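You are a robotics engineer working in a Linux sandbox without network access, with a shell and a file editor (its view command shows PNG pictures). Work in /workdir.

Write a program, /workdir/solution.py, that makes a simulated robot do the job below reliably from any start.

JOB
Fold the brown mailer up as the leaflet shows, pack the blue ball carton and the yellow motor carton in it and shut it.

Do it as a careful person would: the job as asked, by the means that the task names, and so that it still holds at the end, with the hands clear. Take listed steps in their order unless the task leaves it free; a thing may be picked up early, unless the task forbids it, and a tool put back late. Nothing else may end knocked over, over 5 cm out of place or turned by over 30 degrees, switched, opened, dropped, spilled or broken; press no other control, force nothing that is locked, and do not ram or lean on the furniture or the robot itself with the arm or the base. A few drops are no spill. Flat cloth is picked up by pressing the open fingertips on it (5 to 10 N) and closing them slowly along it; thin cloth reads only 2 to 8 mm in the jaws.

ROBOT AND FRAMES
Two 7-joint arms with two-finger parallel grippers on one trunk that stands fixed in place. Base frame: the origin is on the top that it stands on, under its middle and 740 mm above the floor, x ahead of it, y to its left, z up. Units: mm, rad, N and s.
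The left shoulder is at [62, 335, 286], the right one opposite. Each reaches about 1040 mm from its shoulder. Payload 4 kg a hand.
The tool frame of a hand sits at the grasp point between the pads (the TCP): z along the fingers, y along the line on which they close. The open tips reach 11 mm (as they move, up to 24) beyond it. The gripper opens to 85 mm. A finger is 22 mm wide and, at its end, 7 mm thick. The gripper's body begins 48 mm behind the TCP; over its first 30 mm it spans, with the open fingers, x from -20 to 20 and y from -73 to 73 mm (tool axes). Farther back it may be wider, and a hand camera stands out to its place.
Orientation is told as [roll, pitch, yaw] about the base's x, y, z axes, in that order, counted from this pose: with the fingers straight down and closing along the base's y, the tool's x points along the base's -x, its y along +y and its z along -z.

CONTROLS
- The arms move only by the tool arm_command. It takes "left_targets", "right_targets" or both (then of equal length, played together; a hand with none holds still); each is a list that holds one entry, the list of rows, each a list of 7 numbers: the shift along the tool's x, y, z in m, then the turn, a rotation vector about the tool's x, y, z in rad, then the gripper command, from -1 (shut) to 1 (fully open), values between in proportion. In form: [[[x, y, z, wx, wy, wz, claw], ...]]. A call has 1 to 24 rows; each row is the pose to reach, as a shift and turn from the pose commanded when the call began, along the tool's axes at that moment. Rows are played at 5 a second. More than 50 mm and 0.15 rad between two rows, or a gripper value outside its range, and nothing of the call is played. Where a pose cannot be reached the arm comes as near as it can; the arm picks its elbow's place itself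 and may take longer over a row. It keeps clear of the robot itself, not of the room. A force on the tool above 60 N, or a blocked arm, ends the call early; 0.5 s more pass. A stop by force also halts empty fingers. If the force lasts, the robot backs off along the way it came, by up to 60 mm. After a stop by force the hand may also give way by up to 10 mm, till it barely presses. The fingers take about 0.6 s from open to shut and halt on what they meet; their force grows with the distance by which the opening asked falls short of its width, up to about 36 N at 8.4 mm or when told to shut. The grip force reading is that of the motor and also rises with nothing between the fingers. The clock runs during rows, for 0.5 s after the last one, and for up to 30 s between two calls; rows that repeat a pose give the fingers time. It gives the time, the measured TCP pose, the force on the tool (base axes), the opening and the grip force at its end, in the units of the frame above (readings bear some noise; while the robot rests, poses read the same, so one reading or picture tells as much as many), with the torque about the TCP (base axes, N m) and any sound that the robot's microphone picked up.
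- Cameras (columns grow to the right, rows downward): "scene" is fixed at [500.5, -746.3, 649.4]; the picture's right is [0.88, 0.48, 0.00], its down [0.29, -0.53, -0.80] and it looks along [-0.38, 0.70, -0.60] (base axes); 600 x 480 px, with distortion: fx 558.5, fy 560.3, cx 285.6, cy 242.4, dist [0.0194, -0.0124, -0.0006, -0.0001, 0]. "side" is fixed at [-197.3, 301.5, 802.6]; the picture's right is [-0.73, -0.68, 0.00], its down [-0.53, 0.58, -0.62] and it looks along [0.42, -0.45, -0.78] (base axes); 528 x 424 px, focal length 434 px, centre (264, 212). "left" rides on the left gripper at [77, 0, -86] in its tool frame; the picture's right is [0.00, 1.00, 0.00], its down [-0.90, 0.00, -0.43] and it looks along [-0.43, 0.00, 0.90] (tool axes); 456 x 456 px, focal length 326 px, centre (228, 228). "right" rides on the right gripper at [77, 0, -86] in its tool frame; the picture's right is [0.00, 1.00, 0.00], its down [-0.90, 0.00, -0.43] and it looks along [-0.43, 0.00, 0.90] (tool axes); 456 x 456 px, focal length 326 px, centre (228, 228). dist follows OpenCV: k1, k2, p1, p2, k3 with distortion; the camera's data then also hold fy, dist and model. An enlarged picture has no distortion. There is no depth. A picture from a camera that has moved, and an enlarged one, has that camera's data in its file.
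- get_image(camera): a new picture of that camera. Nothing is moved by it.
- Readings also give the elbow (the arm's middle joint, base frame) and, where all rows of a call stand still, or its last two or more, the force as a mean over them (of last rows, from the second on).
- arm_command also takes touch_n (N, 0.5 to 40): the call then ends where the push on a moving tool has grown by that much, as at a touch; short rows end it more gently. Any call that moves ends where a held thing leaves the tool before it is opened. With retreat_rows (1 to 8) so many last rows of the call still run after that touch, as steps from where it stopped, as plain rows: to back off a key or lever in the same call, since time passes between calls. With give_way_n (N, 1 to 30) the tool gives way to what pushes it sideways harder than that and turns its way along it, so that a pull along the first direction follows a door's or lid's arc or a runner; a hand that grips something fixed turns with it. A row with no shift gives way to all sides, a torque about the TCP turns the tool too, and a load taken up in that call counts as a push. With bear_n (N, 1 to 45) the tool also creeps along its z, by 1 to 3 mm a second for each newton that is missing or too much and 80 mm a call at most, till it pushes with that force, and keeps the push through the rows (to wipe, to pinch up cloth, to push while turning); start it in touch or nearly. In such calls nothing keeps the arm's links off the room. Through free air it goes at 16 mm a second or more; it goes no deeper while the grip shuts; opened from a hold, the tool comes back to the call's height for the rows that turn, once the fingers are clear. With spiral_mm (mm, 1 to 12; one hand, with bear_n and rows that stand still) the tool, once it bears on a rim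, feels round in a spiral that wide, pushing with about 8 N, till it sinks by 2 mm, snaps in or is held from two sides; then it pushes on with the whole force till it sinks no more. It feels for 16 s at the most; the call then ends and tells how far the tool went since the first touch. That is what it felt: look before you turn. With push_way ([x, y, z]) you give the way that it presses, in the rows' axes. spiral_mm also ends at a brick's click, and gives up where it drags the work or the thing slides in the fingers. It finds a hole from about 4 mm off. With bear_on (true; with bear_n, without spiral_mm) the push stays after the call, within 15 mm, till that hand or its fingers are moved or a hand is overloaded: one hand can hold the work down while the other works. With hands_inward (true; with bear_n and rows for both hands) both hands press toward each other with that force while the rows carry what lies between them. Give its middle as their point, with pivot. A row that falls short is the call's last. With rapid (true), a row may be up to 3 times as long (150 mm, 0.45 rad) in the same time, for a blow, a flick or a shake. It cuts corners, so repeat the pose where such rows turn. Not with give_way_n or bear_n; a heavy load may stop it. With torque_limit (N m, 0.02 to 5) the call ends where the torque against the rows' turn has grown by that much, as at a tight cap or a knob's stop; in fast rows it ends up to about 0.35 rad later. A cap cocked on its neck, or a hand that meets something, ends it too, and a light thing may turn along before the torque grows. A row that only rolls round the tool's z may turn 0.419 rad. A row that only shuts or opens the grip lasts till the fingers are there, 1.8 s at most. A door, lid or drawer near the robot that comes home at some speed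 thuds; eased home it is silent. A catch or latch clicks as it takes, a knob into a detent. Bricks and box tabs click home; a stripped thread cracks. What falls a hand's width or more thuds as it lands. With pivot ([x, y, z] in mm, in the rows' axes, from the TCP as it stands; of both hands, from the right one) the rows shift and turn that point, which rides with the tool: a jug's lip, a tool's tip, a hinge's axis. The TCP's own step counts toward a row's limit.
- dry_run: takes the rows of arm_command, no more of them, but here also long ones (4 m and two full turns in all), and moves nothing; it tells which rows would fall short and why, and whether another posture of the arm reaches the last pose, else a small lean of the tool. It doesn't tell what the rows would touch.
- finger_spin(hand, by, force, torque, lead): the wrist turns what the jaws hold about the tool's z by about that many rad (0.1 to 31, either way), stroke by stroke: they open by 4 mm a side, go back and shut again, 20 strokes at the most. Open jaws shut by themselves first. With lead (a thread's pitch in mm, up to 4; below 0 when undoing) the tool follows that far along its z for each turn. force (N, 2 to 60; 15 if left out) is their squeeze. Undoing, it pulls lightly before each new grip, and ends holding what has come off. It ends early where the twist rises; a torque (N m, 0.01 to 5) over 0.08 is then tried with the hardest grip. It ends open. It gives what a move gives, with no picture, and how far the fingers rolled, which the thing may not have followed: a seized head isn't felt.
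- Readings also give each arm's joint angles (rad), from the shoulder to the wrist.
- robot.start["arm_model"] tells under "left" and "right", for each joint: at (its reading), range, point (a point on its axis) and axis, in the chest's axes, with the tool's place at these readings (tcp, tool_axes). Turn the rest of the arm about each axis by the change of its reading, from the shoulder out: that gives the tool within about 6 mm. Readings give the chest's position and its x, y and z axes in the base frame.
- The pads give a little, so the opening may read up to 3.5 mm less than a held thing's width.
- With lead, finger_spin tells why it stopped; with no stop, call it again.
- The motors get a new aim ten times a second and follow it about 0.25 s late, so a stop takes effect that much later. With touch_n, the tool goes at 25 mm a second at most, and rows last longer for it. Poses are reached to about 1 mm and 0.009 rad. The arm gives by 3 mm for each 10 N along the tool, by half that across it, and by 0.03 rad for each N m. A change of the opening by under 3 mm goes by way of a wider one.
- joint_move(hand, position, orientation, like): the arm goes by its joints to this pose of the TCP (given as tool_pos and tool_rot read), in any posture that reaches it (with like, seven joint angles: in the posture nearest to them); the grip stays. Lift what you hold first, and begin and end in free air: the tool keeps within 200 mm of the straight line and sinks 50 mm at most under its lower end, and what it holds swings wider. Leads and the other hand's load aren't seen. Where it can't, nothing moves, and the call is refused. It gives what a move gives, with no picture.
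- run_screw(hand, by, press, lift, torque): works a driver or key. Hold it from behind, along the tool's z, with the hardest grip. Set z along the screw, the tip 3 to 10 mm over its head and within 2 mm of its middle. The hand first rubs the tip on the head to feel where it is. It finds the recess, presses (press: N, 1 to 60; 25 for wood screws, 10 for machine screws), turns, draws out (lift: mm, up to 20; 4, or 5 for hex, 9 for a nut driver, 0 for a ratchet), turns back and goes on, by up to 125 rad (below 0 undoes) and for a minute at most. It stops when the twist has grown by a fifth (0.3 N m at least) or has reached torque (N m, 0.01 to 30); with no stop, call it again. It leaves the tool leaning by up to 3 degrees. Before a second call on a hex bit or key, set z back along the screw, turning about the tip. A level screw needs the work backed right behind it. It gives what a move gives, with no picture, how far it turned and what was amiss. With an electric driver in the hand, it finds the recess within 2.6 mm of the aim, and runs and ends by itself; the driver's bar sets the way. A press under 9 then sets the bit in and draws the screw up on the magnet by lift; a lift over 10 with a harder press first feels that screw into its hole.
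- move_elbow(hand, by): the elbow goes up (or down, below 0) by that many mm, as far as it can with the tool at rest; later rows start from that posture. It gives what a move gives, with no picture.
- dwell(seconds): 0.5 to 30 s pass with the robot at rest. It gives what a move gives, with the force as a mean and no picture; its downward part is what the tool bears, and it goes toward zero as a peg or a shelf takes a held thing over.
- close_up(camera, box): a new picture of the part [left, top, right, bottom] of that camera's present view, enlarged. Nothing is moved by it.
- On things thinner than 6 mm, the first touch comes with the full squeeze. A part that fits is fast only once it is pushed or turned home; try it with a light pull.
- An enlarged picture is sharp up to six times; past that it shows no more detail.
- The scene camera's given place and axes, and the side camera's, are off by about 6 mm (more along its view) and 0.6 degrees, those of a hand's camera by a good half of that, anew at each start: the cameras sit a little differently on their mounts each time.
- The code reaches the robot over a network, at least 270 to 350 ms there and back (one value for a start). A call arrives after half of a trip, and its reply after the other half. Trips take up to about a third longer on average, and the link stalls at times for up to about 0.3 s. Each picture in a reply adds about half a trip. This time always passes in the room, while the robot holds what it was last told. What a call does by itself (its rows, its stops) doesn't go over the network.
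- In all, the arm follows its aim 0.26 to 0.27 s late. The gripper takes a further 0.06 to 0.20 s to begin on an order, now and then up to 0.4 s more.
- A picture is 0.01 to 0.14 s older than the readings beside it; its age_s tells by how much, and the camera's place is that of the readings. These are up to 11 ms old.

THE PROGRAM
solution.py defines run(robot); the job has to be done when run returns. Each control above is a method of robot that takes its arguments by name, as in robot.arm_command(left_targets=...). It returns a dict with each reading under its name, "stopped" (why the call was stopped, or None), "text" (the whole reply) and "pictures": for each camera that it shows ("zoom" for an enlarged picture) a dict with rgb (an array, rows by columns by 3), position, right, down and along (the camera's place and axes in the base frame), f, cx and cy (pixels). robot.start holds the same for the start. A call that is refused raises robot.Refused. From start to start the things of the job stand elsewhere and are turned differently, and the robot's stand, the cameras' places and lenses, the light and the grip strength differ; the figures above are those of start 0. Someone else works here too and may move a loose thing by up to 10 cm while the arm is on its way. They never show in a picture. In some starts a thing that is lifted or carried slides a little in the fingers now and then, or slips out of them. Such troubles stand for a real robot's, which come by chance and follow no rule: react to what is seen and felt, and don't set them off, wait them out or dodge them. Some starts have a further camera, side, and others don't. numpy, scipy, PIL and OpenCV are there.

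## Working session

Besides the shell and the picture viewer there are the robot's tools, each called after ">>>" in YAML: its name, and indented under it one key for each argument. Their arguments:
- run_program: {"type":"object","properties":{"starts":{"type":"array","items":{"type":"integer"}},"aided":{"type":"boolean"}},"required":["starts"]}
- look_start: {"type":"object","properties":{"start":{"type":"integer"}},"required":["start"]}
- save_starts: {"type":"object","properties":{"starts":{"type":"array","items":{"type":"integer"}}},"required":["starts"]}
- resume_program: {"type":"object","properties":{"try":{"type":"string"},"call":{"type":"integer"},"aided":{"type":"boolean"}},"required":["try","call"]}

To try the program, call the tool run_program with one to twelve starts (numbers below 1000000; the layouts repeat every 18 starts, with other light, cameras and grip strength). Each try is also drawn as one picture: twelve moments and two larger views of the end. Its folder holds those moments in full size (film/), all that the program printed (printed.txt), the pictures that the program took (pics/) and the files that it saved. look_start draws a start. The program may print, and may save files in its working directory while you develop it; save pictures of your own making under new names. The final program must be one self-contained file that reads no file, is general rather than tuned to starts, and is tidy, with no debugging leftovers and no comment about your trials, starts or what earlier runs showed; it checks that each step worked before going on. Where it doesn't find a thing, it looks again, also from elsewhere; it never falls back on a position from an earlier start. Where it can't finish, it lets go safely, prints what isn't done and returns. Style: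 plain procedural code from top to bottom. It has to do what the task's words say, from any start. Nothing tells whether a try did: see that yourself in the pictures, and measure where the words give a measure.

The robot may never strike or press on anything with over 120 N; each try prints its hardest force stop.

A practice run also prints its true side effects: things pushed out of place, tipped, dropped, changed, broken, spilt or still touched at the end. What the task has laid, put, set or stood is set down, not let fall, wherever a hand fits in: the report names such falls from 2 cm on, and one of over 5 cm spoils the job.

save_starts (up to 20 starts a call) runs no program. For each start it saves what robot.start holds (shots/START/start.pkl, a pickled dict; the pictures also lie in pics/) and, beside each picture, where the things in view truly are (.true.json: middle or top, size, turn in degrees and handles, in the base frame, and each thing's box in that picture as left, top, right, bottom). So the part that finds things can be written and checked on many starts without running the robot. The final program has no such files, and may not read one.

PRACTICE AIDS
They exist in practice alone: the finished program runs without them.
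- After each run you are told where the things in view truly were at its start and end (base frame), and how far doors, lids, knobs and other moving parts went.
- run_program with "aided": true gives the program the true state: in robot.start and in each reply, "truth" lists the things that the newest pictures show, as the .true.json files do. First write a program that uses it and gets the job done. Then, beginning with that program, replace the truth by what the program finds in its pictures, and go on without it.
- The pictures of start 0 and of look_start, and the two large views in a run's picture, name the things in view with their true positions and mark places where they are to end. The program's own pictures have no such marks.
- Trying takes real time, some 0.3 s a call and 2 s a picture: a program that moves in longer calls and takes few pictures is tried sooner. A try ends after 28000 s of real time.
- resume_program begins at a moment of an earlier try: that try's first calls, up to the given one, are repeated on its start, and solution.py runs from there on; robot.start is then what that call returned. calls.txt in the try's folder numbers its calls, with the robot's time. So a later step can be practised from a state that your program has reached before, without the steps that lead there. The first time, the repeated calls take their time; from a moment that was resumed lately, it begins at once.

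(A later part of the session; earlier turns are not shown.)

```bash
cd /workdir; cat src/g_pack.py src/h_run.py src/d3_look.py; cat dev/sab.py
```

```text
# ---------------------------------------------------------------- the cartons

LEANS = ((12, 1), (26, 1), (26, -1))    # tilts and camera sides with which a hand stays clear of the open lid
CARRY = 90.0


def carton_grip(name, tilt, camera, lift=0.0):
    """A grip across a carton, in its own frame, with the wrist leaning along its length."""
    _, wide, high = CARTONS[name]
    point = vec(-10 * sin(tilt), 0, TRAY_FLOOR + lift + high - 12.5 + 11 * sin(tilt))
    p, R, _ = tips(point, lean(tilt, U, camera * U), wide)
    return p, R, wide - 10


def is_packed(name):
    """Looks for a carton and tells whether it lies in the mailer. One that does not is in the mailer's way."""
    place = find_carton(name)
    S.packed[name] = unplaced((place * vec(1, 1, 0), np.eye(3), 0))[0]
    S.blocks[name] = make_block(spots(grid((-45, 45), (-32, 32), [0]), place), 25)
    if (np.abs(S.packed[name][:2]) < (72, 40)).all():
        del S.blocks[name]
    else:
        del S.packed[name]
    return name in S.packed


def lid_block():
    points = spots(mailer_points(S.folds), S.place)
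    return make_block(points[points[:, 2] > 70], 225)


def berth(name):
    """The place for a carton in the mailer's frame: the yellow one goes beside the blue one, or else on it."""
    if name == 'blue':
        return vec(-26, 4, -90)
    u = S.packed['blue'][0]
    return vec(next(spot for spot in (u + 56, u - 56, u) if abs(spot) < 45 or spot == u), 4, -90)


def picks(name, place, leans):
    """The ways to pick a carton up at a place, the easiest first."""
    found = []
    for hand, (tilt, camera), flip in product(HANDS, leans, (0, 180)):
        path = [above(carton_grip(name, tilt, camera)), carton_grip(name, tilt, camera, 50)]
        (margin,), (swivel,), (balls,) = ease_at(hand, path, [place + flip * Z], swivels=(0, -20, 20, -45, 45, -70, 70))
        margin = min(margin, (block_distance(balls, *lid_block()) - LINK_RADII).min() + 10)
        found.append(SimpleNamespace(hand=hand, lean=(tilt, camera), place=place + flip * Z, margin=margin,
                                     swivel=swivel, balls=balls))
    return sorted(found, key=lambda pick: -pick.margin)


def check_carton(name, hand):
    if abs(width(hand) - CARTONS[name][1] + 1.5) > 5:
        raise Failed(f'the {name} carton is not in the fingers')


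def pick_up(name, pick):
    """Looks at a carton once more from just above it, grips it and lifts it."""
    hand, grip, wide = pick.hand, carton_grip(name, *pick.lean), CARTONS[name][1]
    park(OTHER[hand], pick.balls)
    travel(hand, placed(opened(shifted(grip, 130 * Z), wide + 20), pick.place), pick.swivel)
    found = fit([take_view(hand)], name, pick.place, {}, {}, (12, 8, 5, 4))
    if found.share < 0.3 or apart(found.place, pick.place) > 25:
        raise Failed(f'the {name} carton has been moved')
    pick.place = found.place
    low = placed(grip, pick.place)
    glide(hand, [opened(shifted(low, 30 * Z), wide + 20)], step=25)
    if glide(hand, [opened(low, wide + 20)], step=4, touch_n=6) and measured(hand)[0][2] > low[0][2] + 5:
        raise Blocked(f'the fingers came down on something beside the {name} carton')
    glide(hand, [opened(S.aim[hand], wide + 4)] + [opened(S.aim[hand], grip[2])] * 3)
    check_carton(name, hand)
    S.carrier, S.lifted = hand, name
    glide(hand, [shifted(low, 10 * Z), shifted(low, CARRY * Z)], step=15)
    check_carton(name, hand)


def carry(name, pick, goal):
    """Carries a carton low over the bench and round the lid, or high over everything if there is no such way."""
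    def over_bench(places):
        return edge_distance(places * vec(1, 1, 0), S.edges) - 15

    hand, grip = pick.hand, carton_grip(name, *pick.lean, CARRY)
    start, S.blocks['lid'] = place_in(hand, grip), lid_block()
    chart = explore(start, 30, over_bench, {(hand, name): [grip]}, (hand, name))
    del S.blocks['lid']
    reached = chart.places[np.isfinite(chart.cost[1])]
    end = reached[np.argmin(apart(reached, goal))]
    places = np.vstack([start] + [leg[1][1:-1] for leg in legs_to(chart, end, (hand, name))] + [goal])
    _, swivels, balls = ease_at(hand, [above(grip), grip], places)
    park(OTHER[hand], np.vstack(balls))
    if apart(end, goal) < 70:
        lead(hand, [placed(grip, place) for place in places[1:]], 35)
    else:
        travel(hand, placed(grip, goal), swivels[-1])
    check_carton(name, hand)


def set_down(name, pick, place, most):
    """Lowers a carton until it rests, and lets go unless that is more than most mm above the bench."""
    hand, low = pick.hand, placed(carton_grip(name, *pick.lean), place)
    glide(hand, [shifted(low, (CARRY - 10) * Z)], step=15)
    if not glide(hand, [shifted(low, -10 * Z)], step=4, touch_n=5) or measured(hand)[0][2] > low[0][2] + most:
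        glide(hand, [shifted(low, CARRY * Z)], step=15)
        raise Failed(f'the {name} carton did not come to rest where it should')
    rest = opened(S.aim[hand], CARTONS[name][1] + 7)
    S.carrier, S.lifted, S.cartons[name] = None, None, place
    glide(hand, [rest] * 3)
    glide(hand, [shifted(rest, 20 * Z), shifted(rest, 160 * Z)], step=20)


def move_carton(name, pick, goal):
    """Takes a carton to the place that goal() tells. If that fails with the carton in hand, it is taken back."""
    pick_up(name, pick)
    try:
        carry(name, pick, goal())
        look(quick=True)
        set_down(name, pick, goal(), 25)
    except Failed:
        if S.carrier and width(pick.hand) > CARTONS[name][1] - 7:
            carry(name, pick, pick.place)
            set_down(name, pick, pick.place, 60)
        raise


def pack(name):
    """Puts a carton in the open mailer and checks that it lies there. One that has fallen into it is laid anew."""
    def goal():
        return spots(berth(name)[None] * vec(1, 1, 0), S.place)[0] + (S.place[2] + berth(name)[2]) * Z

    let_go()
    fallen, S.lifted = S.lifted == name, None
    if is_packed(name) and not fallen:
        return
    options = picks(name, S.cartons[name], LEANS)
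    options = [pick for pick in options if pick.margin > max(min(options[0].margin - 8, 25), -15)]
    if not options:
        raise Failed(f'no hand reaches the {name} carton')
    plan = arrange([way_of(workers=(pick.hand,), work={k: [placed(carton_grip(name, *pick.lean), berth(name))]})
                    for k, pick in enumerate(options)])
    let_go()
    move_carton(name, options[plan.key['work']], goal)
    if not is_packed(name):
        raise Failed(f'the {name} carton is not in the mailer')


# ---------------------------------------------------------------- the job

def back_off():
    """Lets go and takes both hands up, each first back along its fingers, the holding one last."""
    for hand in sorted(HANDS, key=lambda hand: hand == S.holder):
        S.aim[hand] = p, R, opening = measured(hand)
        if p[2] < CLEAR - 30:
            try:
                if width(hand) > max(opening, 0) + 0.8:
                    set_grip(hand, width(hand) + 16)
                glide(hand, [shifted(S.aim[hand], -50 * R[:, 2])], step=12)
                rise(hand)
            except (Failed, S.robot.Refused) as trouble:
                print(f'The {hand} hand could not back off: {trouble}')
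    S.holder = S.grip = S.carrier = None
    try:
        stand_clear()
    except (Failed, S.robot.Refused) as trouble:
        print(f'The hands could not stand clear: {trouble}')


def persist(step, *arguments):
    """Does a step. After a failure it lets go, looks again and starts anew, elsewhere if an arm was blocked."""
    S.shunned, trusted = [], () if step is shut_lid else ('lid', 'flap')
    for attempts_left in range(4, -1, -1):
        try:
            if attempts_left < 4 and step is not survey:
                look([name for name in fold_leeway() if name[0] != 'inner' and name not in trusted])
            return step(*arguments)
        except (Failed, S.robot.Refused) as trouble:
            if isinstance(trouble, Blocked):
                S.shunned.append(S.place)
            back_off()
            if not attempts_left:
                raise Failed(trouble)
            print(f'Trying again, since {trouble}.')


def begin(robot):
    """Sets up what is known before the first look."""
    S.robot, S.readings, S.model, S.clicks = robot, dict(robot.start), robot.start['arm_model'], 0
    S.holder = S.grip = S.carrier = S.lifted = None
    S.place, S.folds, S.locked, S.cartons, S.packed = vec(250, 0, 90), dict(FLAT), [], {}, {}
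    S.blocks, S.walls = {}, [(Z, 5000.0)]
    S.aim = {hand: (None, None, min(width(hand), 85.0)) for hand in HANDS}
    S.aim = {hand: measured(hand) for hand in HANDS}
    S.mounts = {name: np.zeros(len(MOUNT_LEEWAY)) for name in robot.start['pictures']}
    S.casts = {name: np.zeros(2, np.float32) for name in S.mounts}
    for name, picture in robot.start['pictures'].items():
        balance([view_of(name, picture)])


JOB = (('finding the blank', survey), ('raising the front wall', raise_front), ('raising the back wall', raise_back),
       ('folding in the first two ears', fold_ears), ('folding in the other two ears', fold_ears),
       ('locking the first side wall', roll_side), ('locking the other side wall', roll_side),
       ('packing the blue carton', pack, 'blue'), ('packing the yellow carton', pack, 'yellow'),
       ('folding the first wing', fold_wing), ('folding the other wing', fold_wing), ('shutting the lid', shut_lid))


def run(robot):
    begin(robot)
    for done, (_, step, *arguments) in enumerate(JOB):
        try:
            persist(step, *arguments)
        except Failed as trouble:
            print(f'Stopped, since {trouble}. Not done: ' + ', '.join(entry[0] for entry in JOB[done:]) + '.')
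            return
    back_off()
    print('The mailer is folded, packed and shut.')


# ---------------------------------------------------------------- looking

def regions(mask, size):
    """The connected parts of a mask that are at least size cells wide, as masks over its flattened cells."""
    kernel = cv2.getStructuringElement(cv2.MORPH_ELLIPSE, (size, size))
    count, labels = cv2.connectedComponents(cv2.morphologyEx(mask.astype(np.uint8), cv2.MORPH_OPEN, kernel))
    return [labels.ravel() == label for label in range(1, count)]


def straight_side(cells, turns):
    """The one of these bearings towards which a patch of cells has its longest straight side."""
    out = cells @ heading(turns).T
    return turns[np.argmax((out > np.quantile(out, 0.999, axis=0) - 30).sum(0))]


def easel_block(cells, front):
    """The leaflet's stand, from the cells that it covers or hides. It faces the bench's front, more or less."""
    way = heading(straight_side(cells, front + np.arange(-35, 35.1, 1)))
    foot, along = np.quantile(cells @ way, 0.999) + 8, np.cross(Z, way)
    edge = cells[cells @ way > foot - 45] @ along
    spare = max(EASEL[0] - np.ptp(edge), 10)
    return (np.array([cos(26) * way + sin(26) * Z, -way, along, -along]),
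            vec(cos(26) * foot, EASEL[1] + 15 - foot, edge.max() + spare, spare - edge.min()), EASEL[2])


def colour_votes(views, cells, ring):
    """For each cell, how many of one camera's views show it at all, and as bare bench, as wood and as the tray.

    The bench's colour is taken from the ring of cells round the blank."""
    sight = 1100 if views[0].name in HANDS else 1700
    in_view = np.array([seen(view, cells) & (length(cells - view.eye) < sight) for view in views])
    visible = in_view & np.array([read(view.rgb, pixels(view, cells)).max(-1) < BURNT for view in views])
    tints = np.array([read(cv2.blur(view.tint, (5, 5)), pixels(view, cells)) for view in views])
    beside = tints[visible & ring]
    if len(beside) < max(100, 0.6 * np.sum(in_view & ring)):
        return np.zeros((4, len(cells)))
    tints -= np.median(beside[beside.sum(-1) < np.median(beside.sum(-1)) + 0.02], 0)
    kinds = True, (np.abs(tints) < vec(0.03, 0.04)).all(-1), tints.sum(-1) > 0.4, coloured(tints, 'tray')
    return np.array([(visible & kind).sum(0) for kind in kinds])


def map_bench(views):
    """Finds the bench's edges, the walls and what else stands on the bench, by the colour round the blank.

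    If the bench comes out too large, it does without one camera after the other."""
    shape = (181, 221)
    cells = grid(np.linspace(-800, 1000, shape[0]), np.linspace(-1100, 1100, shape[1]), [0])
    blank = covered(vec(*S.place[:2], 5000), cells, posed('mailer', S.place, {}))
    away = 10 * cv2.distanceTransform((~blank).reshape(shape).astype(np.uint8), cv2.DIST_L2, 5).ravel()
    votes = {name: colour_votes([view for view in views if view.name == name], cells, (away > 15) & (away < 80))
             for name in S.mounts}
    for share, left_out in product((0.3, 0.6), (None, *votes)):
        shown, bare, wooden, red = sum(votes[name] for name in votes if name != left_out)
        bare = (bare > share * shown) & ~blank
        top = cells[max(regions((bare | (away < 15)).reshape(shape), 5), key=np.sum) & bare]
        front = straight_side(top, S.place[2] - 90 + np.arange(-55, 55.1, 0.5))
        ways = heading(front + vec(0, 90, 180, 270))
        offsets = np.quantile(top @ ways.T, 0.999, axis=0) + 3
        if (offsets[:2] + offsets[2:] < BENCH + 50).all():
            break
    else:
        raise Failed("the bench's edges were not found")
    offsets[2] = max(offsets[2], BENCH[0] - 10 - offsets[0])
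    S.edges = list(zip(ways, offsets))
    S.walls, S.blocks, stand = S.edges[1:], {}, np.zeros((0, 3))
    wood = cells[(wooden > 0.5 * shown) & (edge_distance(cells, S.edges[::2]) > 0)]
    beyond = [np.sum(np.abs(edge_distance(wood, [edge]) + 110) < 90) for edge in S.edges[1::2]]
    if max(beyond) >= 20:
        way, offset = S.walls.pop(2 * np.argmax(beyond))
        S.blocks['things on the next table'] = -way[None], vec(-offset - 172), 12.0
    taken = (shown > 0) & ~bare & (away > 15) & (edge_distance(cells, S.edges) > 10)
    for k, part in enumerate(sorted(regions(taken.reshape(shape), 9), key=np.sum, reverse=True)):
        if np.mean(red[part] > 0.5 * shown[part]) > 0.25:
            S.blocks[k] = make_block(cells[part], 25)
        elif len(stand) and cKDTree(stand).query(cells[part])[0].min() > 150:
            S.blocks[k] = make_block(cells[part], EASEL[2])
        else:
            stand = np.vstack([stand, cells[part]])
            S.blocks['leaflet'] = easel_block(stand, front)


def fixed_views():
    return [take_view(name) for name in S.mounts if name not in HANDS]


def survey():
    """Finds the flat blank, measures the cameras' seats against it and maps the bench."""
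    views = fixed_views() + [take_view(hand) for hand in HANDS]
    found = search(views, 'mailer')
    if found and found.share > 0.2:
        S.place = found.place
    first = min(HANDS, key=lambda hand: length(S.aim[hand][0][:2] - S.place[:2]))
    home = above(S.aim[first])
    views = pan(first) + fixed_views()
    swing_to(first, home, 0.0)
    views += pan(OTHER[first]) + fixed_views()
    found = search([view for view in views if view.name in HANDS], 'mailer')
    if found:
        found = fit(views, 'mailer', found.place, {}, {}, (25, 18, 12, 8, 5, 4, 3), tuple(S.mounts))
    if not found or found.share < 0.45:
        raise Failed('the flat blank was not found')
    S.place, S.folds = found.place, dict(FLAT)
    map_bench(views)
    S.cartons = {name: found.place for name in CARTONS for found in [search(views, name)] if found}


def views_of(points):
    """Pictures of the fixed cameras and of the hands' cameras that have some of these points in view."""
    return fixed_views() + [take_view(hand) for hand in HANDS if share_seen(hand, measured(hand), points) > 0.15]


def fold_leeway():
    """How far each fold that can move may have moved since it was last seen."""
    leeway = {name: 6.0 for name in ('front', 'back', 'lid', 'flap')}
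    for s in (1, -1):
        leeway['wing', s] = 6.0
        if s not in S.locked:
            leeway.update({('front ear', s): 6.0, ('back ear', s): 6.0, ('outer', s): 3.0, ('inner', s): 3.0})
    return {name: slack if abs(S.folds[name]) > 5 else 1.5 for name, slack in leeway.items()}


def positions(name):
    """The ways in which a fold may stand. A side wall's three folds go together."""
    if name[0] != 'outer':
        return [{name: angle} for angle in range(0, 121, 10)]
    return [dict(zip((name, ('top', name[1]), ('inner', name[1])), angles))
            for angles in ((0, 0, 0), (20, 0, 0), (40, 0, 0), (45, 25, 35), (50, 40, 60), (70, 50, 70), (90, 85, 95))]


def match_mailer(views, unsure):
    """Fits the mailer to the pictures: where it was, else round about. The unsure folds may stand at any angle."""
    found = fit(views, 'mailer', S.place, S.folds, fold_leeway(), (10, 6, 4))
    if found.share < 0.85:
        wider = fit(views, 'mailer', S.place, S.folds, fold_leeway(), (30, 20, 14, 10, 6, 4))
        if wider.share > found.share + 0.05:
            found = wider
    if found.share < 0.6:
        around = S.place + grid(range(-132, 133, 12), range(-132, 133, 12), range(-42, 43, 6))
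        ranked = rank(views, 'mailer', around, S.folds, 9)
        other = best_fit(views, 'mailer', ranked, S.folds, fold_leeway(), (14, 9, 6, 4))
        if other.share > found.share + 0.15:
            found = other

    def merit(change):
        good, count = agreement(views, 'mailer', found.place, {**found.folds, **change})
        return 1.15 * good - count

    for name in unsure:
        change = max(positions(name), key=merit)
        if merit(change) > merit({}) + 8:
            leeway = {**fold_leeway(), name: 10.0}
            found = fit(views, 'mailer', found.place, {**found.folds, **change}, leeway, (8, 5, 4))
    return found


def look(unsure=(), quick=False):
    """Finds how the mailer lies now. Unless quick, a free hand goes to look too in case of doubt or surprise."""
    views = views_of(spots(mailer_points(S.folds), S.place))
    for tries in range(3):
        found = match_mailer(views, unsure)
        surprise = found.share < 0.7 or any(abs(found.folds[name] - S.folds[name]) > 20 for name in unsure)
        if found.share > (0.5 if quick else 0.6):
            if found.doubt < 1.5 or apart(found.place, S.place) > 3 * found.doubt:
                S.place = found.place
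            if quick or tries == 2 or (found.doubt < 1.5 and not surprise):
                S.folds = found.folds
                return
        if quick or tries == 2:
            break
        views = views + go_and_see(spots(mailer_points(S.folds), S.place), views)
    if not quick:
        raise Failed('the mailer was not found, or does not look as it should')


def folded(name):
    return S.folds[name] > (50 if name == 'front' else 60)


def confirm(expected, tolerance=25):
    """Checks in pictures that these folds stand about as expected."""
    S.folds.update(expected)
    look(list(expected))
    if any(S.folds[name] < angle - tolerance for name, angle in expected.items()):
        raise Failed('a fold has sprung back')


def find_carton(name):
    """The place of a carton, seen by a hand's camera from nearby."""
    views = []
    for tries in range(4):
        guess = S.cartons.get(name, S.place)
        points = spots(grid((-40, 0, 40), (-30, 30), [20]), guess)
        if tries == 0:
            views = views_of(points)
        elif tries < 3 or name in S.cartons:
            views += go_and_see(points, views)
        found = search(views, name)
        if found and found.share > 0.35:
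            S.cartons[name] = found.place
            near = [view for view in views if view.name in HANDS and length(view.eye - points.mean(0)) < 560]
            found = fit(near, name, found.place, {}, {}, (8, 5, 4)) if near else None
            if found and found.share > 0.45 and found.doubt < 5:
                S.cartons[name] = found.place
                return found.place
    raise Failed(f'the {name} carton was not found')

# forced faults, to try the recoveries
_tilted, _rs, _lead, _F = tilted, raise_side, lead, {'side': 0, 'drop': 0}
def _kind(): return int(abs(S.robot.start['left_tool_pos'][0])) % 2
def raise_side(plan):
    global tilted
    _F['side'] += 1
    if _F['side'] == 1 + _kind():
        tilted = lambda grip, *a: grip; log('  FORCED side miss')
    try: _rs(plan)
    finally: tilted = _tilted
def lead(hand, poses, step):
    if S.carrier and not _F['drop'] and S.lifted == ('blue', 'yellow')[_kind()]:
        _F['drop'] = 1; log('  FORCED drop')
        _lead(hand, poses[:max(1, int(len(poses) * (0.55, 0.85)[_kind()]))], step); set_grip(hand, 70)
        raise Failed('the carton has slipped out of the fingers')
    _lead(hand, poses, step)
```

```bash
cd /workdir; sed -n 225,345p runs/053_start1023/log.txt | grep -v "^#.*arm_c" | cut -c1-230
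```

```text
#260 677/639 joint enter>approach>swing_to r tip[ 37 167 282] F[0.3 1.8 0.2] w30.1 q[ 0.7  0.9  0.   0.7 -0.7  1.4 -1.8] front=90 back=80 +fe=82 +be=86 -fe=81 -be=85 @313,340,-101  
#267 717/664 joint enter>approach>swing_to r tip[244  -8 279] F[ 0.2 -1.2  0.7] w0.0 q[ 1.   0.1 -0.1  1.9 -0.2  0.8  2. ] front=90 back=92 +fe=82 +be=86 -fe=81 -be=85 @312,339,-101  
  look025 ['sc', 'si', 'ri'] 121/143 doubt 0.8 0.4s [ 0.5 -0.   0.1] {'+fe': '83/89'}
  look026 ['sc', 'si', 'ri'] 139/157 doubt 0.9 0.2s [-0.1 -0.5 -0.4] {'+i': '95/89'}
== roll_side rt=797 front=90 back=84 +fe=90 +be=89 +o=90 +t=91 +i=89 +w=4 -fe=81 -be=85 @312,340,-101
  choose 1 0.3s [ 311.9  339.5 -101.4] side -1 margin 29 score 29 {'work': 'left', 'hold': 'right'} {'work': 0, 'hold': (58, 10, -1)} {'work': 0.0, 'hold': 0.0}
#295 803/725 joint park>travel>swing_to l tip[-360 -219  316] F[ 0.4 -0.  -0.1] w30.4 q[-1.3  0.3  0.   1.4 -0.   1.4  0. ] front=90 back=84 +fe=90 +be=89 +o=90 +t=91 +i=89 +w=4 -fe=81 -be=85 @312,340,-101  
#296 808/731 joint take_hold>approach>swing_to r tip[ 58 -54 276] F[-0.2  0.7 -1. ] w0.1 q[ 1.3  0.7  0.   0.8 -0.   1.4  0.1] front=90 back=84 +fe=90 +be=89 +o=90 +t=91 +i=89 +w=4 -fe=81 -be=85 @312,340,-101  
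  look027 ['sc', 'si', 'le', 'ri'] 207/243 doubt 0.6 0.3s [ 0.6  0.3 -0.2] {'+i': '95/89'}
  FORCED side miss
#304 825/748 joint enter>approach>swing_to l tip[-244   -8  279] F[-0.6 -0.1 -0.5] w30.4 q[-0.8  0.5  0.1  1.3 -0.2  1.7 -2. ] front=90 back=84 +fe=90 +be=89 +o=90 +t=91 +i=89 +w=4 -fe=81 -be=85 @311,340,-101  
  look028 ['sc', 'si', 'le', 'ri'] 106/119 doubt 0.9 0.5s [ 0.9 -1.2  0.3] {'+i': '95/89'}
!! back_off Failed('the side wall did not come up')
#319 857/779 joint park>travel>swing_to l tip[-360 -218  320] F[ 0.8  0.4 -1. ] w54.8 q[-1.3  0.3 -0.   1.4  0.   1.4 -0. ] front=90 back=84 +fe=90 +be=89 +o=90 +t=91 +i=89 +w=4 -fe=81 -be=84 @311,340,-101  
#320 858/782 joint park>travel>swing_to r tip[430 198 315] F[ 0.4 -0.6  0.8] w18.0 q[0.5 0.3 0.  1.5 0.  1.4 0. ] front=90 back=84 +fe=90 +be=89 +o=90 +t=91 +i=89 +w=4 -fe=81 -be=84 @311,340,-101  
  look029 ['sc', 'si', 'le'] 111/137 doubt 1.6 1.2s [ 0.9  1.1 -0.2] {'+i': '95/89', '-fe': '62/81', '-be': '62/84', '-o': '91/0', '-t': '85/1', '-i': '95/1'}
#324 866/792 joint look>go_and_see>swing_to r tip[205 105 268] F[-0.2 -0.5 -0.6] w18.0 q[ 0.5  0.4 -0.1  1.8 -1.   0.9  1.8] front=90 back=84 +fe=90 +be=89 +o=90 +t=91 +i=89 +w=4 -fe=81 -be=84 @311,340,-101  
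  look030 ['sc', 'si', 'le', 'ri'] 164/227 doubt 0.7 1.8s [0.8 0.6 0. ] {'+i': '95/89', '-fe': '62/81', '-be': '62/84', '-o': '89/0', '-t': '85/1', '-i': '95/1'}
#326 871/799 joint look>go_and_see>swing_to l tip[ -84 -113  325] F[-0.4  0.  -0.1] w54.8 q[-1.2 -0.3 -0.   2.  -0.3  1.5 -1.2] front=90 back=84 +fe=90 +be=89 +o=90 +t=91 +i=89 +w=4 -fe=81 -be=84 @311,340,-101  
  look031 ['sc', 'si', 'le', 'ri', 'le'] 260/339 doubt 0.5 2.1s [1.2 0.5 0.1] {'+i': '95/89', '-fe': '62/81', '-o': '93/0', '-t': '85/1', '-i': '95/1'}
  MISS [1.2 0.5 0.1]
  choose 1 0.3s [ 312.2  340.5 -100.9] side -1 margin 29 score 29 {'work': 'left', 'hold': 'right'} {'work': 0, 'hold': (58, 10, -1)} {'work': 0.0, 'hold': 0.0}
#328 877/806 joint park>travel>swing_to l tip[-361 -216  320] F[-0.4  0.1 -1.1] w54.8 q[-1.3  0.3  0.   1.4 -0.   1.4  0. ] front=90 back=84 +fe=90 +be=89 +o=90 +t=91 +i=89 +w=4 -fe=81 -be=84 @311,340,-101  
#329 880/813 joint take_hold>approach>swing_to r tip[ 58 -54 276] F[0.2 0.6 0. ] w18.0 q[ 1.3  0.7 -0.   0.8 -0.   1.4  0.1] front=90 back=84 +fe=90 +be=89 +o=90 +t=91 +i=89 +w=4 -fe=81 -be=84 @311,340,-101  
  look032 ['sc', 'si', 'le', 'ri'] 228/271 doubt 0.5 0.3s [0.8 0.9 0.3] {'+i': '95/89', '-fe': '62/81', '-o': '95/0', '-t': '85/1', '-i': '95/1'}
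#337 896/830 joint enter>approach>swing_to l tip[-246   -8  282] F[-0.4  0.1  0.1] w54.8 q[-0.9  0.5  0.1  1.3 -0.2  1.7 -2. ] front=90 back=84 +fe=90 +be=89 +o=90 +t=91 +i=89 +w=4 -fe=81 -be=84 @312,340,-101  
  look033 ['sc', 'si', 'le'] 102/111 doubt 0.9 0.2s [ 1.2 -1.6  0.2] {'+i': '95/89', '-fe': '69/89', '-t': '85/5', '-i': '95/4'}
  look034 ['sc', 'si', 'le'] 132/133 doubt 0.9 0.2s [ 1.2 -0.6  0.4] {'+i': '95/89', '-i': '95/89'}
== roll_side rt=976 front=90 back=86 +fe=90 +be=89 +o=90 +t=91 +i=89 +w=5 -fe=90 -be=89 -o=90 -t=91 -i=89 @311,340,-101
  search blue look035 2 [ 264.  -529.6   -0. ] 3/3 doubt 25.8 ([262.0, -527.0, 13.0], 5.0, 0)
#367 984/893 joint find_carton>go_and_see>swing_to r tip[711 111 322] F[ 0.9 -0.5 -0.3] w30.2 q[ 0.2 -0.1  0.   1.9  0.3  1.5  1.1] front=90 back=86 +fe=90 +be=89 +o=90 +t=91 +i=89 +w=5 -fe=90 -be=89 -o=90 -t=91 -i=89 @311,340,-10
  search blue look036 3 [ 262.4 -530.2    4.9] 26/26 doubt 3.6 ([262.0, -527.0, 13.0], 5.0, 0)
  choose 1 0.0s [ 312.2  339.4 -100.6] side 0 margin -57 score -1344 {'work': 'right'} {'work': 0} {'work': 0.0}
  choose 6288 0.2s [342.2 279.4 -70.6] side 0 margin 36 score 23 {'work': 'right'} {'work': 0} {'work': 0.0}
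#369 993/905 joint park>travel>swing_to l tip[-192  -77  316] F[ 1.3  0.1 -0.6] w0.0 q[-0.5 -0.   0.2  1.8  0.   1.4 -0. ] front=90 back=86 +fe=90 +be=89 +o=90 +t=91 +i=89 +w=5 -fe=90 -be=89 -o=90 -t=91 -i=89 @311,340,-101  
#370 996/909 joint take_hold>approach>swing_to r tip[ 48 -54 279] F[-0.4 -0.1  0.9] w30.2 q[ 1.2  0.5 -0.   1.2 -0.   1.   0.1] front=90 back=86 +fe=90 +be=89 +o=90 +t=91 +i=89 +w=5 -fe=90 -be=89 -o=90 -t=91 -i=89 @311,340,-101  
  look037 ['sc', 'si', 'le', 'ri'] 295/311 doubt 0.4 0.1s [1.  0.4 0.3] {'+i': '95/89', '-i': '95/89'}
#379 1010/923 move_ slide>lead>lead r tip[122  19  27] F[-0.4  0.6  2.9] w2.5 q[ 0.8  0.9 -0.3  1.6 -0.3  0.5  1.2] front=90 back=86 +fe=90 +be=89 +o=90 +t=91 +i=89 +w=5 -fe=90 -be=89 -o=90 -t=91 -i=89 @343,280,-70  ['right hand o
  look038 ['sc', 'si', 'le'] 152/153 doubt 0.8 0.1s [ 1.7 -0.2  0. ] {'+i': '95/89', '-i': '95/89'}
  detour right [ 0.8  0.5 -0.2  1.3 -0.2  1.1  1. ] [ 0.6  0.3  0.5  1.3 -0.2  1.3 -0.5] [ 0.2  0.3  0.9  1.7  0.1  1.5 -2.3] [ 561. -212.  398.]
#386 1022/936 joint pick_up>travel>swing_to r tip[536  41 374] F[ 0.2  0.  -0.4] w29.8 q[ 0.5  0.3  0.5  1.3 -0.2  1.3 -0.5] front=90 back=86 +fe=90 +be=89 +o=90 +t=91 +i=89 +w=5 -fe=90 -be=89 -o=90 -t=91 -i=89 @343,279,-70  
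#387 1026/943 joint pick_up>travel>swing_to r tip[ 731 -359  279] F[-0.1  0.1  0. ] w29.8 q[ 0.2  0.3  1.   1.7  0.1  1.5 -2.3] front=90 back=86 +fe=90 +be=89 +o=90 +t=91 +i=89 +w=5 -fe=90 -be=89 -o=90 -t=91 -i=89 @343,279,-70  
#394 1038/959 joint park>travel>swing_to l tip[241  73 796] F[ 0.5 -0.3 -0.1] w0.0 q[ 0.5 -0.2 -0.   1.3 -0.   0.7  0. ] front=90 back=86 +fe=90 +be=89 +o=90 +t=91 +i=89 +w=5 -fe=90 -be=89 -o=90 -t=91 -i=89 @343,279,-70  
```

```bash
cd /workdir; cat dev/q4.py; cat /tmp/q46.py; cat dev/aid.py | cut -c1-200; cat src/d2_fit.py
```

```text
exec(open('/workdir/dev/vl.py').read())
def restore(f):
    d=load_look(f); vars(S).update(d['S']); S.readings=d['readings']
    for v in d['views']: v.tint-=S.casts[v.name]
    return d
import json
def pic(run, name):
    j=json.load(open(f'runs/{run}/pics/{name}.json')); j['rgb']=cv2.imread(f'runs/{run}/pics/{name}.png')[:,:,::-1].copy()
    v=view_of(name.split('_')[1], j); v.balls=FIXTURES; return v
def topmap(d, k=2.2):
    """Top view: x up, y left."""
    xs=np.arange(800,-400,-k); ys=np.arange(900,-1000,-k); cells=grid(xs,ys,[0]); acc=[]
    for v in d['views']:
        at=pixels(v,cells); ok=framed(v,at)&(((cells-v.eye)@v.R[:,2])>50)
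        c=read(v.rgb,at).astype(float); c[~ok]=np.nan; acc.append(c.astype(np.float32))
    import warnings; warnings.simplefilter('ignore')
    im=np.nan_to_num(np.nanmedian(acc,0)).reshape(len(xs),len(ys),3).astype(np.uint8).copy()
    px=lambda p: (int((900-p[1])/k),int((800-p[0])/k))
    for b in S.blocks.values():
        m=(block_distance(cells,*b)<0).reshape(im.shape[:2]).astype(np.uint8); cv2.drawContours(im,cv2.findContours(m,0,1)[0],-1,(255,0,0),1)
    m=(edge_distance(cells,S.edges)>0).reshape(im.shape[:2]).astype(np.uint8); cv2.drawContours(im,cv2.findContours(m,0,1)[0],-1,(0,255,0),1)
    t=d['truth'].get('mailer leaflet')
    if t: cv2.polylines(im,[np.array([px(p) for p in spots(np.array([(u,v,0.) for u,v in rectangle(-210,210,-96,96)]),tplace(t))])],True,(255,255,0),1)
    for p,r in (((0,0),65),((60,330),55),((60,-330),55)): cv2.circle(im,px(p),int(r/k),(0,0,255),1)
    return im,px
import sys
exec(open('/workdir/dev/q4.py').read())
d=restore(sys.argv[1]); print(S.place,d['true_place'])
r=match_mailer(d['views'],d['unsure']); print(r.place,r.share,r.doubt)
t=fit(d['views'],'mailer',d['true_place'],S.folds,fold_leeway(),(6,4)); print(t.place,t.share,t.doubt)
for v in d['views']: print(v.name,agreement([v],'mailer',r.place,r.folds),agreement([v],'mailer',t.place,t.folds))
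sheet([overlay(v,'mailer',r.place,r.folds) for v in d['views']],k=500,n=3)


# ================================================================ development overlay
import pickle, time, sys, traceback
np.set_printoptions(suppress=True, precision=1, linewidth=220)
_log = open('log.txt', 'w'); _T = {}; _N = [0, time.time(), 0]; _call = call
def log(*a): print(*a, file=_log, flush=True)
_NAMES = {'front wall': 'front', 'back wall': 'back', 'lid': 'lid', 'tuck flap': 'flap'}
for _w, _s in (('right', 1), ('left', -1)):
    for _a, _b in (('front ear',) * 2, ('back ear',) * 2, ('outer wall', 'outer'), ('wall top', 'top'), ('inner wall', 'inner'), ('lid wing', 'wing')):
        _NAMES[f'{_w} {_a}'] = (_b, _s)
def _note(r):
    for t in r.get('truth') or []: _T[t['name'].replace('brown mailer ', '')] = t
def _short(k): return k if isinstance(k, str) else '+-'[k[1] < 0] + ''.join(w[0] for w in k[0].split())
def true_folds(): return {k: _T[n]['now'] for n, k in _NAMES.items() if n in _T}
def true_place():
    t = _T.get('brown mailer'); return None if t is None else vec(*t['centre'][:2], t['yaw'])
def state():
    if 'brown mailer' not in _T: return ''
    t = _T['brown mailer']
    return ' '.join(f'{_short(k)}={a:.0f}' for k, a in true_folds().items() if abs(a) >= 2) + f' @{t["centre"][0]:.0f},{t["centre"][1]:.0f},{t["yaw"]:.0f}' + (f' tilt{t["tilt"]}' if t['tilt'] else '')
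def call(control, **kw):
    try: r = _call(control, **kw)
    except S.robot.Refused as e:
        _N[0] += 1; log(f'#{_N[0]} REFUSED {control} {kw.get("hand")} {str(e)[:300]}'); raise
    _N[0] += 1; _note(r)
    h = kw.get('hand') or ('left' if 'left_targets' in kw else 'right' if 'right_targets' in kw else None)
    who = [f.name for f in traceback.extract_stack()[-7:-1] if f.name not in ('glide', 'work', '<module>', 'run', 'persist', '_persist')]
    line = f'#{_N[0]} {time.time()-_N[1]:.0f}/{S.readings["time_s"]:.0f} {control[:5]} {">".join(who[-3:])}'
    if h and hasattr(S, 'place'):
        p, R, _ = unplaced(measured(h)); M = frames(S.place)[1]
        line += f' {h[0]} tip{(p + R[:, 2] * tip_length(width(h))).round().astype(int)} F{M.T @ S.readings[h + "_contact_force"]} w{width(h)} q{np.array(S.readings[h + "_joint angles"])}'
    extra = [l[:260] for l in r['text'].split('\n') if l and not l.startswith(('left_', 'right_', 'time_s', 'chest', 'left joints', 'right joints', 'stopped in', 'hardest press', 'stops so far'))]
    if control not in ('get_image', 'close_up'): log(line, state(), (r.get('stopped') or '')[:90], extra or '')
    return r
def keep(tag, views, **more):
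    _N[2] += 1
    views = [{**vars(v), 'rgb': cv2.imencode('.png', v.rgb)[1]} for v in views]
    views = [{k: x for k, x in v.items() if k in ('name', 'rgb', 'eye', 'R', 'focal', 'centre', 'dist', 'balls')} for v in views]
    pickle.dump(dict(tag=tag, views=views, truth=dict(_T), true_folds=true_folds(), true_place=true_place(), n=_N[0],
                     readings={k: v for k, v in S.readings.items() if k not in ('pictures', 'truth', 'text')},
                     S={k: v for k, v in vars(S).items() if k not in ('robot', 'readings', 'views', 'room')}, **more), open(f'look{_N[2]:03}.pkl', 'wb'))
_choose = choose
def choose(ways, places, effort):
    t = time.time(); plans = p = _choose(ways, places, effort)
    log(f'  choose {len(places)} {time.time()-t:.1f}s', p.place, 'side', p.side, f'margin {p.margin:.0f} score {p.score:.0f}', p.hand, p.key, {k: float(v) for k, v in p.swivel.items()})
    return plans
_detours = detours
def detours(hand, goal):
    r = _detours(hand, goal)
    if r[0]: log('  detour', hand, vec(*S.readings[hand + '_joint angles']), r[0][0][2], goal, r[0][0][0].round())
    return r
def report(tag): print(f'#{_N[0]} t{S.readings["time_s"]:.0f} {tag}', end='; '); log('==', tag, f'rt={time.time()-_N[1]:.0f}', state())
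_begin, _persist, _match, _look, _map, _find, _search, _back_off = begin, persist, match_mailer, look, map_bench, find_carton, search, back_off
CHEAT = False
def begin(robot): _note(robot.start); _begin(robot)
def persist(step, *a):
    try: _persist(step, *a)
    except Failed: raise
    except Exception:
        log(traceback.format_exc()); raise
    report(step.__name__)
    pickle.dump({k: v for k, v in vars(S).items() if k not in ('robot', 'readings')}, open(f'state{_N[0]:03}.pkl', 'wb'))
def back_off():
    log('!! back_off', repr(sys.exc_info()[1])); _back_off()
def _errors(place, folds):
    tf = true_folds(); bad = {_short(k): f'{folds.get(k, 0):.0f}/{a:.0f}' for k, a in tf.items() if abs(folds.get(k, 0) - a) > 6}
    return wrap(place - true_place()), bad
def match_mailer(views, unsure):
    t = time.time(); keep(traceback.extract_stack()[-4].name, views, unsure=list(unsure)); r = _match(views, unsure)
    log(f'  look{_N[2]:03} {[v.name[:2] for v in views]} {r.good}/{r.count} doubt {r.doubt:.1f} {time.time()-t:.1f}s', *(_errors(r.place, r.folds) if _T else ()))
    return r
def look(unsure=(), quick=False):
    try: _look(unsure, quick)
    except Failed:
        if not (_T and CHEAT): raise
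        log('  MISS failed'); print('MISS', end='; '); S.place = true_place(); S.folds.update(true_folds())
    if _T:
        e, _ = _errors(S.place, S.folds); tf = true_folds()
        if apart(e, 0 * e) > 7 or any(abs(S.folds.get(k, 0) - tf.get(k, 0)) > 20 for k in unsure if k in tf):
            log('  MISS', e); print('MISS', end='; ')
            if CHEAT: S.place = true_place(); S.folds.update(tf)
def map_bench(views):
    keep('survey', views); _map(views)
    log('  room', [(round(float(bearing(w))), round(float(o))) for w, o in S.edges], len(S.walls), [(b[2], b[1][-4:].round()) for b in S.blocks.values()], _errors(S.place, {}) if _T else S.place)
    log('  mounts', {k: v.round(1).tolist() for k, v in S.mounts.items()})
_CN = {'blue': 'blue ball carton', 'yellow': 'yellow motor carton'}
def search(views, kind):
    r = _search(views, kind)
    if kind in _CN and len(views) < 12: keep('carton', views, kind=kind)
    t = _T.get(_CN.get(kind, 'brown mailer'))
    log(f'  search {kind} look{_N[2]:03}', len(views), r and f'{r.place} {r.good}/{r.count} doubt {r.doubt:.1f}', t and (t['centre'], t['yaw'], t['tilt']))
    return r


# ---------------------------------------------------------------- matching shapes to pictures

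def make_solid(outline, height):
    """The bounding planes of an upright prism, and points along its edges with the edges' directions."""
    corners = np.array([(u, v, 0.0) for u, v in outline])
    sides = np.roll(corners, -1, 0) - corners
    normals = unit(np.cross(sides, Z))
    normals *= np.sign(dot(normals, corners - corners.mean(0)))[:, None]
    points, ways = [], []
    for corner, side in zip(corners, sides):
        count = int(round(length(side) / 10))
        for k, z in product(range(count), (0, height)):
            points.append(corner + side * (k + 0.5) / count + z * Z)
            ways.append(unit(side))
    return SimpleNamespace(normals=np.vstack([normals, Z, -Z]), offsets=np.r_[dot(normals, corners), height, 0],
                           points=np.array(points), ways=np.array(ways))


def block_solid(long, wide, high):
    return {'whole': make_solid(rectangle(-long / 2, long / 2, -wide / 2, wide / 2), high)}


SHAPES = {'mailer': {name: make_solid(panel[3], CARD) for name, panel in PANELS.items()},
          **{name: block_solid(*size) for name, size in CARTONS.items()}}


def posed(kind, place, folds):
    """A thing's solids, each with its turn and shift in the base frame."""
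    origin, M = frames(place)
    parts = panel_frames(folds) if kind == 'mailer' else {'whole': (np.eye(3), CARD * Z)}
    return [(SHAPES[kind][name], M @ R, origin + M @ t) for name, (R, t) in parts.items()]


def edge_points(solids):
    return np.vstack([solid.points @ R.T + t for solid, R, t in solids])


def covered(eye, points, solids, depth=np.inf):
    """Which rays from the eye through the points meet a solid, within depth times the point's distance."""
    met = np.zeros(len(points), bool)
    for solid, R, t in solids:
        normals = solid.normals @ R.T
        rate = normals @ (points - eye).T + 1e-9
        crossing = (solid.offsets + normals @ (t - eye))[:, None] / rate
        met |= np.where(rate < 0, crossing, 0).max(0) < np.where(rate > 0, crossing, depth).min(0).clip(None, depth)
    return met


def silhouette(eye, solids):
    """The numbers of the edge points that lie on a thing's outline as seen from the eye, and their outward ways."""
    points = edge_points(solids)
    across = unit(np.cross(points - eye, np.vstack([solid.ways @ R.T for solid, R, _ in solids])))
    numbers, outward = np.tile(np.arange(len(points)), 2), np.vstack([across, -across])
    for offset in (0.2, 3.5, 7, -4):
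        keep = covered(eye, points[numbers] + offset * outward, solids) == (offset < 0)
        numbers, outward = numbers[keep], outward[keep]
    return numbers, outward


def outline_in(view, kind, solids):
    """The same for the part of the outline that a picture shows, with the points themselves."""
    numbers, outward = silhouette(view.eye, solids)
    points = edge_points(solids)[numbers]
    keep = seen(view, points + 4 * outward) & seen(view, points - 4 * outward)
    if kind != 'mailer':
        keep &= ~covered(view.eye, points + 2 * outward + Z, posed('mailer', S.place, S.folds), 0.99)
    return numbers[keep], outward[keep], points[keep]


def agreement(views, kind, place, folds):
    """How many points of a thing's outline the pictures bear out, and how many they show in all."""
    solids, good, count = posed(kind, place, folds), 0, 0
    for view in views:
        _, outward, points = outline_in(view, kind, solids)
        gap = np.maximum(3.5, 2.5 * length(points - view.eye) / view.focal[0])[:, None] * outward
        inside, outside = (coloured(read(view.tint, pixels(view, points + s * gap)), kind) for s in (-1, 1))
        good, count = good + np.sum(inside & ~outside), count + len(points)
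    return good, count


def rank(views, kind, places, folds, slack):
    """These places for a thing, sorted by how well its outline, give or take slack, suits the pictures."""
    score, middle = np.zeros(len(places)), places.mean(0)
    origin, M = frames(middle)
    solids = posed(kind, np.zeros(3), folds)
    for view in views:
        numbers, outward = silhouette(M.T @ (view.eye - origin) if any(folds.values()) else 2000 * Z, solids)
        pick = np.linspace(0, len(numbers) - 1, 60).astype(int)
        points, outward = edge_points(solids)[numbers[pick]], outward[pick]
        mask = np.pad(coloured(view.tint, kind)[1:-1, 1:-1], 1).astype(np.int8)
        for part in np.array_split(np.arange(len(places)), 1 + len(places) // 4000):
            inside, outside = (pixels(view, spots(points + s * slack * outward, places[part])) for s in (-1, 1))
            score[part] += ((read(mask, inside) - read(mask, outside)) * framed(view, outside)).sum(-1)
    return places[np.argsort(-score)]


def find_edges(view, kind, solids, reach):
    """Looks across each point of the outline, reach mm either way, for the step in colour.

    Returns the points' numbers, the pixels of the steps and the vectors that turn a miss in pixels into mm."""
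    numbers, outward, points = outline_in(view, kind, solids)
    if not len(numbers):
        return numbers, np.zeros((0, 2)), np.zeros((0, 2))
    at = pixels(view, points)
    across = pixels(view, points + outward) - at
    along = unit(pixels(view, points + np.cross(outward, unit(points - view.eye))) - at)
    across -= along * dot(across, along)[:, None]
    span = np.maximum(reach * length(across), 2.5)
    offsets = np.arange(-int(span.max()) - 4, int(span.max()) + 4.1, 0.5)
    line = (at[:, None] + offsets[:, None] * unit(across)[:, None]).astype(np.float32)
    tint = cv2.remap(view.tint, line, None, cv2.INTER_LINEAR, borderMode=cv2.BORDER_REPLICATE)
    level = strength(tint, kind)
    step = cv2.filter2D(level, -1, np.float32([[1, 2, 2, 2, 1, 0, -1, -2, -2, -2, -1]]) / 8)
    valid = coloured(np.roll(tint, 5, 1), kind) & ~coloured(np.roll(tint, -5, 1), kind)
    merit = np.where(valid & (np.abs(offsets) <= span[:, None]), step * (1 - 0.3 * np.abs(offsets) / span[:, None]), 0)
    best = merit.argmax(1)
    weights = np.maximum(step, 1e-6) ** 3 * (np.abs(offsets - offsets[best][:, None]) <= 2)
    found = at + (weights @ offsets / weights.sum(1))[:, None] * unit(across)
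    keep = merit.max(1) > 0.08
    return numbers[keep], found[keep], (across / dot(across, across)[:, None])[keep]


def fit(views, kind, place, folds, leeway, reaches, cameras=()):
    """Adjusts a thing's place, the folds named in leeway and the mounts of these cameras to the pictures."""
    def unpack(x):
        mounts = dict(zip(cameras, x[3 + len(leeway):].reshape(-1, len(MOUNT_LEEWAY))))
        return x[:3], {**folds, **dict(zip(leeway, x[3:]))}, {**S.mounts, **mounts}

    def misses(x):
        at, angles, mounts = unpack(x)
        points = edge_points(posed(kind, at, angles))
        return np.concatenate([dot(pixels(view, points[numbers], mounts[view.name]) - found, scale)
                               for view, (numbers, found, scale) in zip(views, edges)])

    x = np.concatenate([place, [folds.get(name, 0.0) for name in leeway]] + [S.mounts[name] for name in cameras])
    prior = np.r_[x[:3 + len(leeway)], np.zeros(len(MOUNT_LEEWAY) * len(cameras))]
    stiffness = np.concatenate([[20, 20, 8], list(leeway.values())] + [MOUNT_LEEWAY] * len(cameras)) ** -2.0
    for reach in reaches:
        solids = posed(kind, *unpack(x)[:2])
        edges = [find_edges(view, kind, solids, reach) for view in views]
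        trust = np.concatenate([np.full(len(edge[0]), 0.5 if view.name in HANDS else 0.05)
                                for view, edge in zip(views, edges)])
        miss, change = misses(x), np.zeros(len(x))
        slopes = np.column_stack([misses(x + 0.05 * unit_step) - miss for unit_step in np.eye(len(x))]) / 0.05
        for scale in np.geomspace(reach, max(1.0, reach / 5), 8):
            weights = trust / (1 + ((miss + slopes @ change) / scale) ** 2) ** 2
            normal = slopes.T @ (weights[:, None] * slopes) + np.diag(stiffness)
            change = -np.linalg.solve(normal, slopes.T @ (weights * miss) + stiffness * (x - prior))
        x = x + change
        place, folds, S.mounts = unpack(x)
    good, count = agreement(views, kind, place, folds)
    doubt = length(np.sqrt(np.diag(np.linalg.inv(normal)))[:3] * vec(1, 1, 2))
    return SimpleNamespace(place=place, folds=folds, good=good, count=count, share=good / (count + 5), doubt=doubt)


def best_fit(views, kind, ranked, folds, leeway, reaches):
    """Fits a thing from the first few distinct places of a ranking and keeps the best result."""
    results = []
    while len(ranked) and len(results) < 4:
        results.append(fit(views, kind, ranked[0], folds, leeway, reaches))
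        ranked = ranked[apart(ranked, ranked[0]) > 45]
    return max(results, key=lambda result: 1.5 * result.good - 0.5 * result.count, default=None)


def cells_of(views, kind, spacing, height):
    """The points of a level grid at which most pictures show the colour of a thing."""
    cells = grid(range(-600, 901, spacing), range(-900, 901, spacing), [height])
    votes = np.zeros(len(cells))
    for view in views:
        at = pixels(view, cells)
        votes += framed(view, at) * coloured(read(view.tint, at), kind)
    return cells[votes >= max(1, votes.max() / 2)]


def search(views, kind):
    """Looks for the flat blank or a carton anywhere on the bench."""
    spacing, height, slack = (24, 3, 18) if kind == 'mailer' else (8, 14, 7)
    turns = range(-180, 180, 8) if kind == 'mailer' else range(0, 180, 15)
    cells = cells_of(views, kind, spacing, height)
    if not len(cells):
        return None
    places = np.vstack([cells * vec(1, 1, 0) + turn * Z for turn in turns])
    return best_fit(views, kind, rank(views, kind, places, {}, slack), {}, {}, (1.5 * slack, slack, 6, 4))
```

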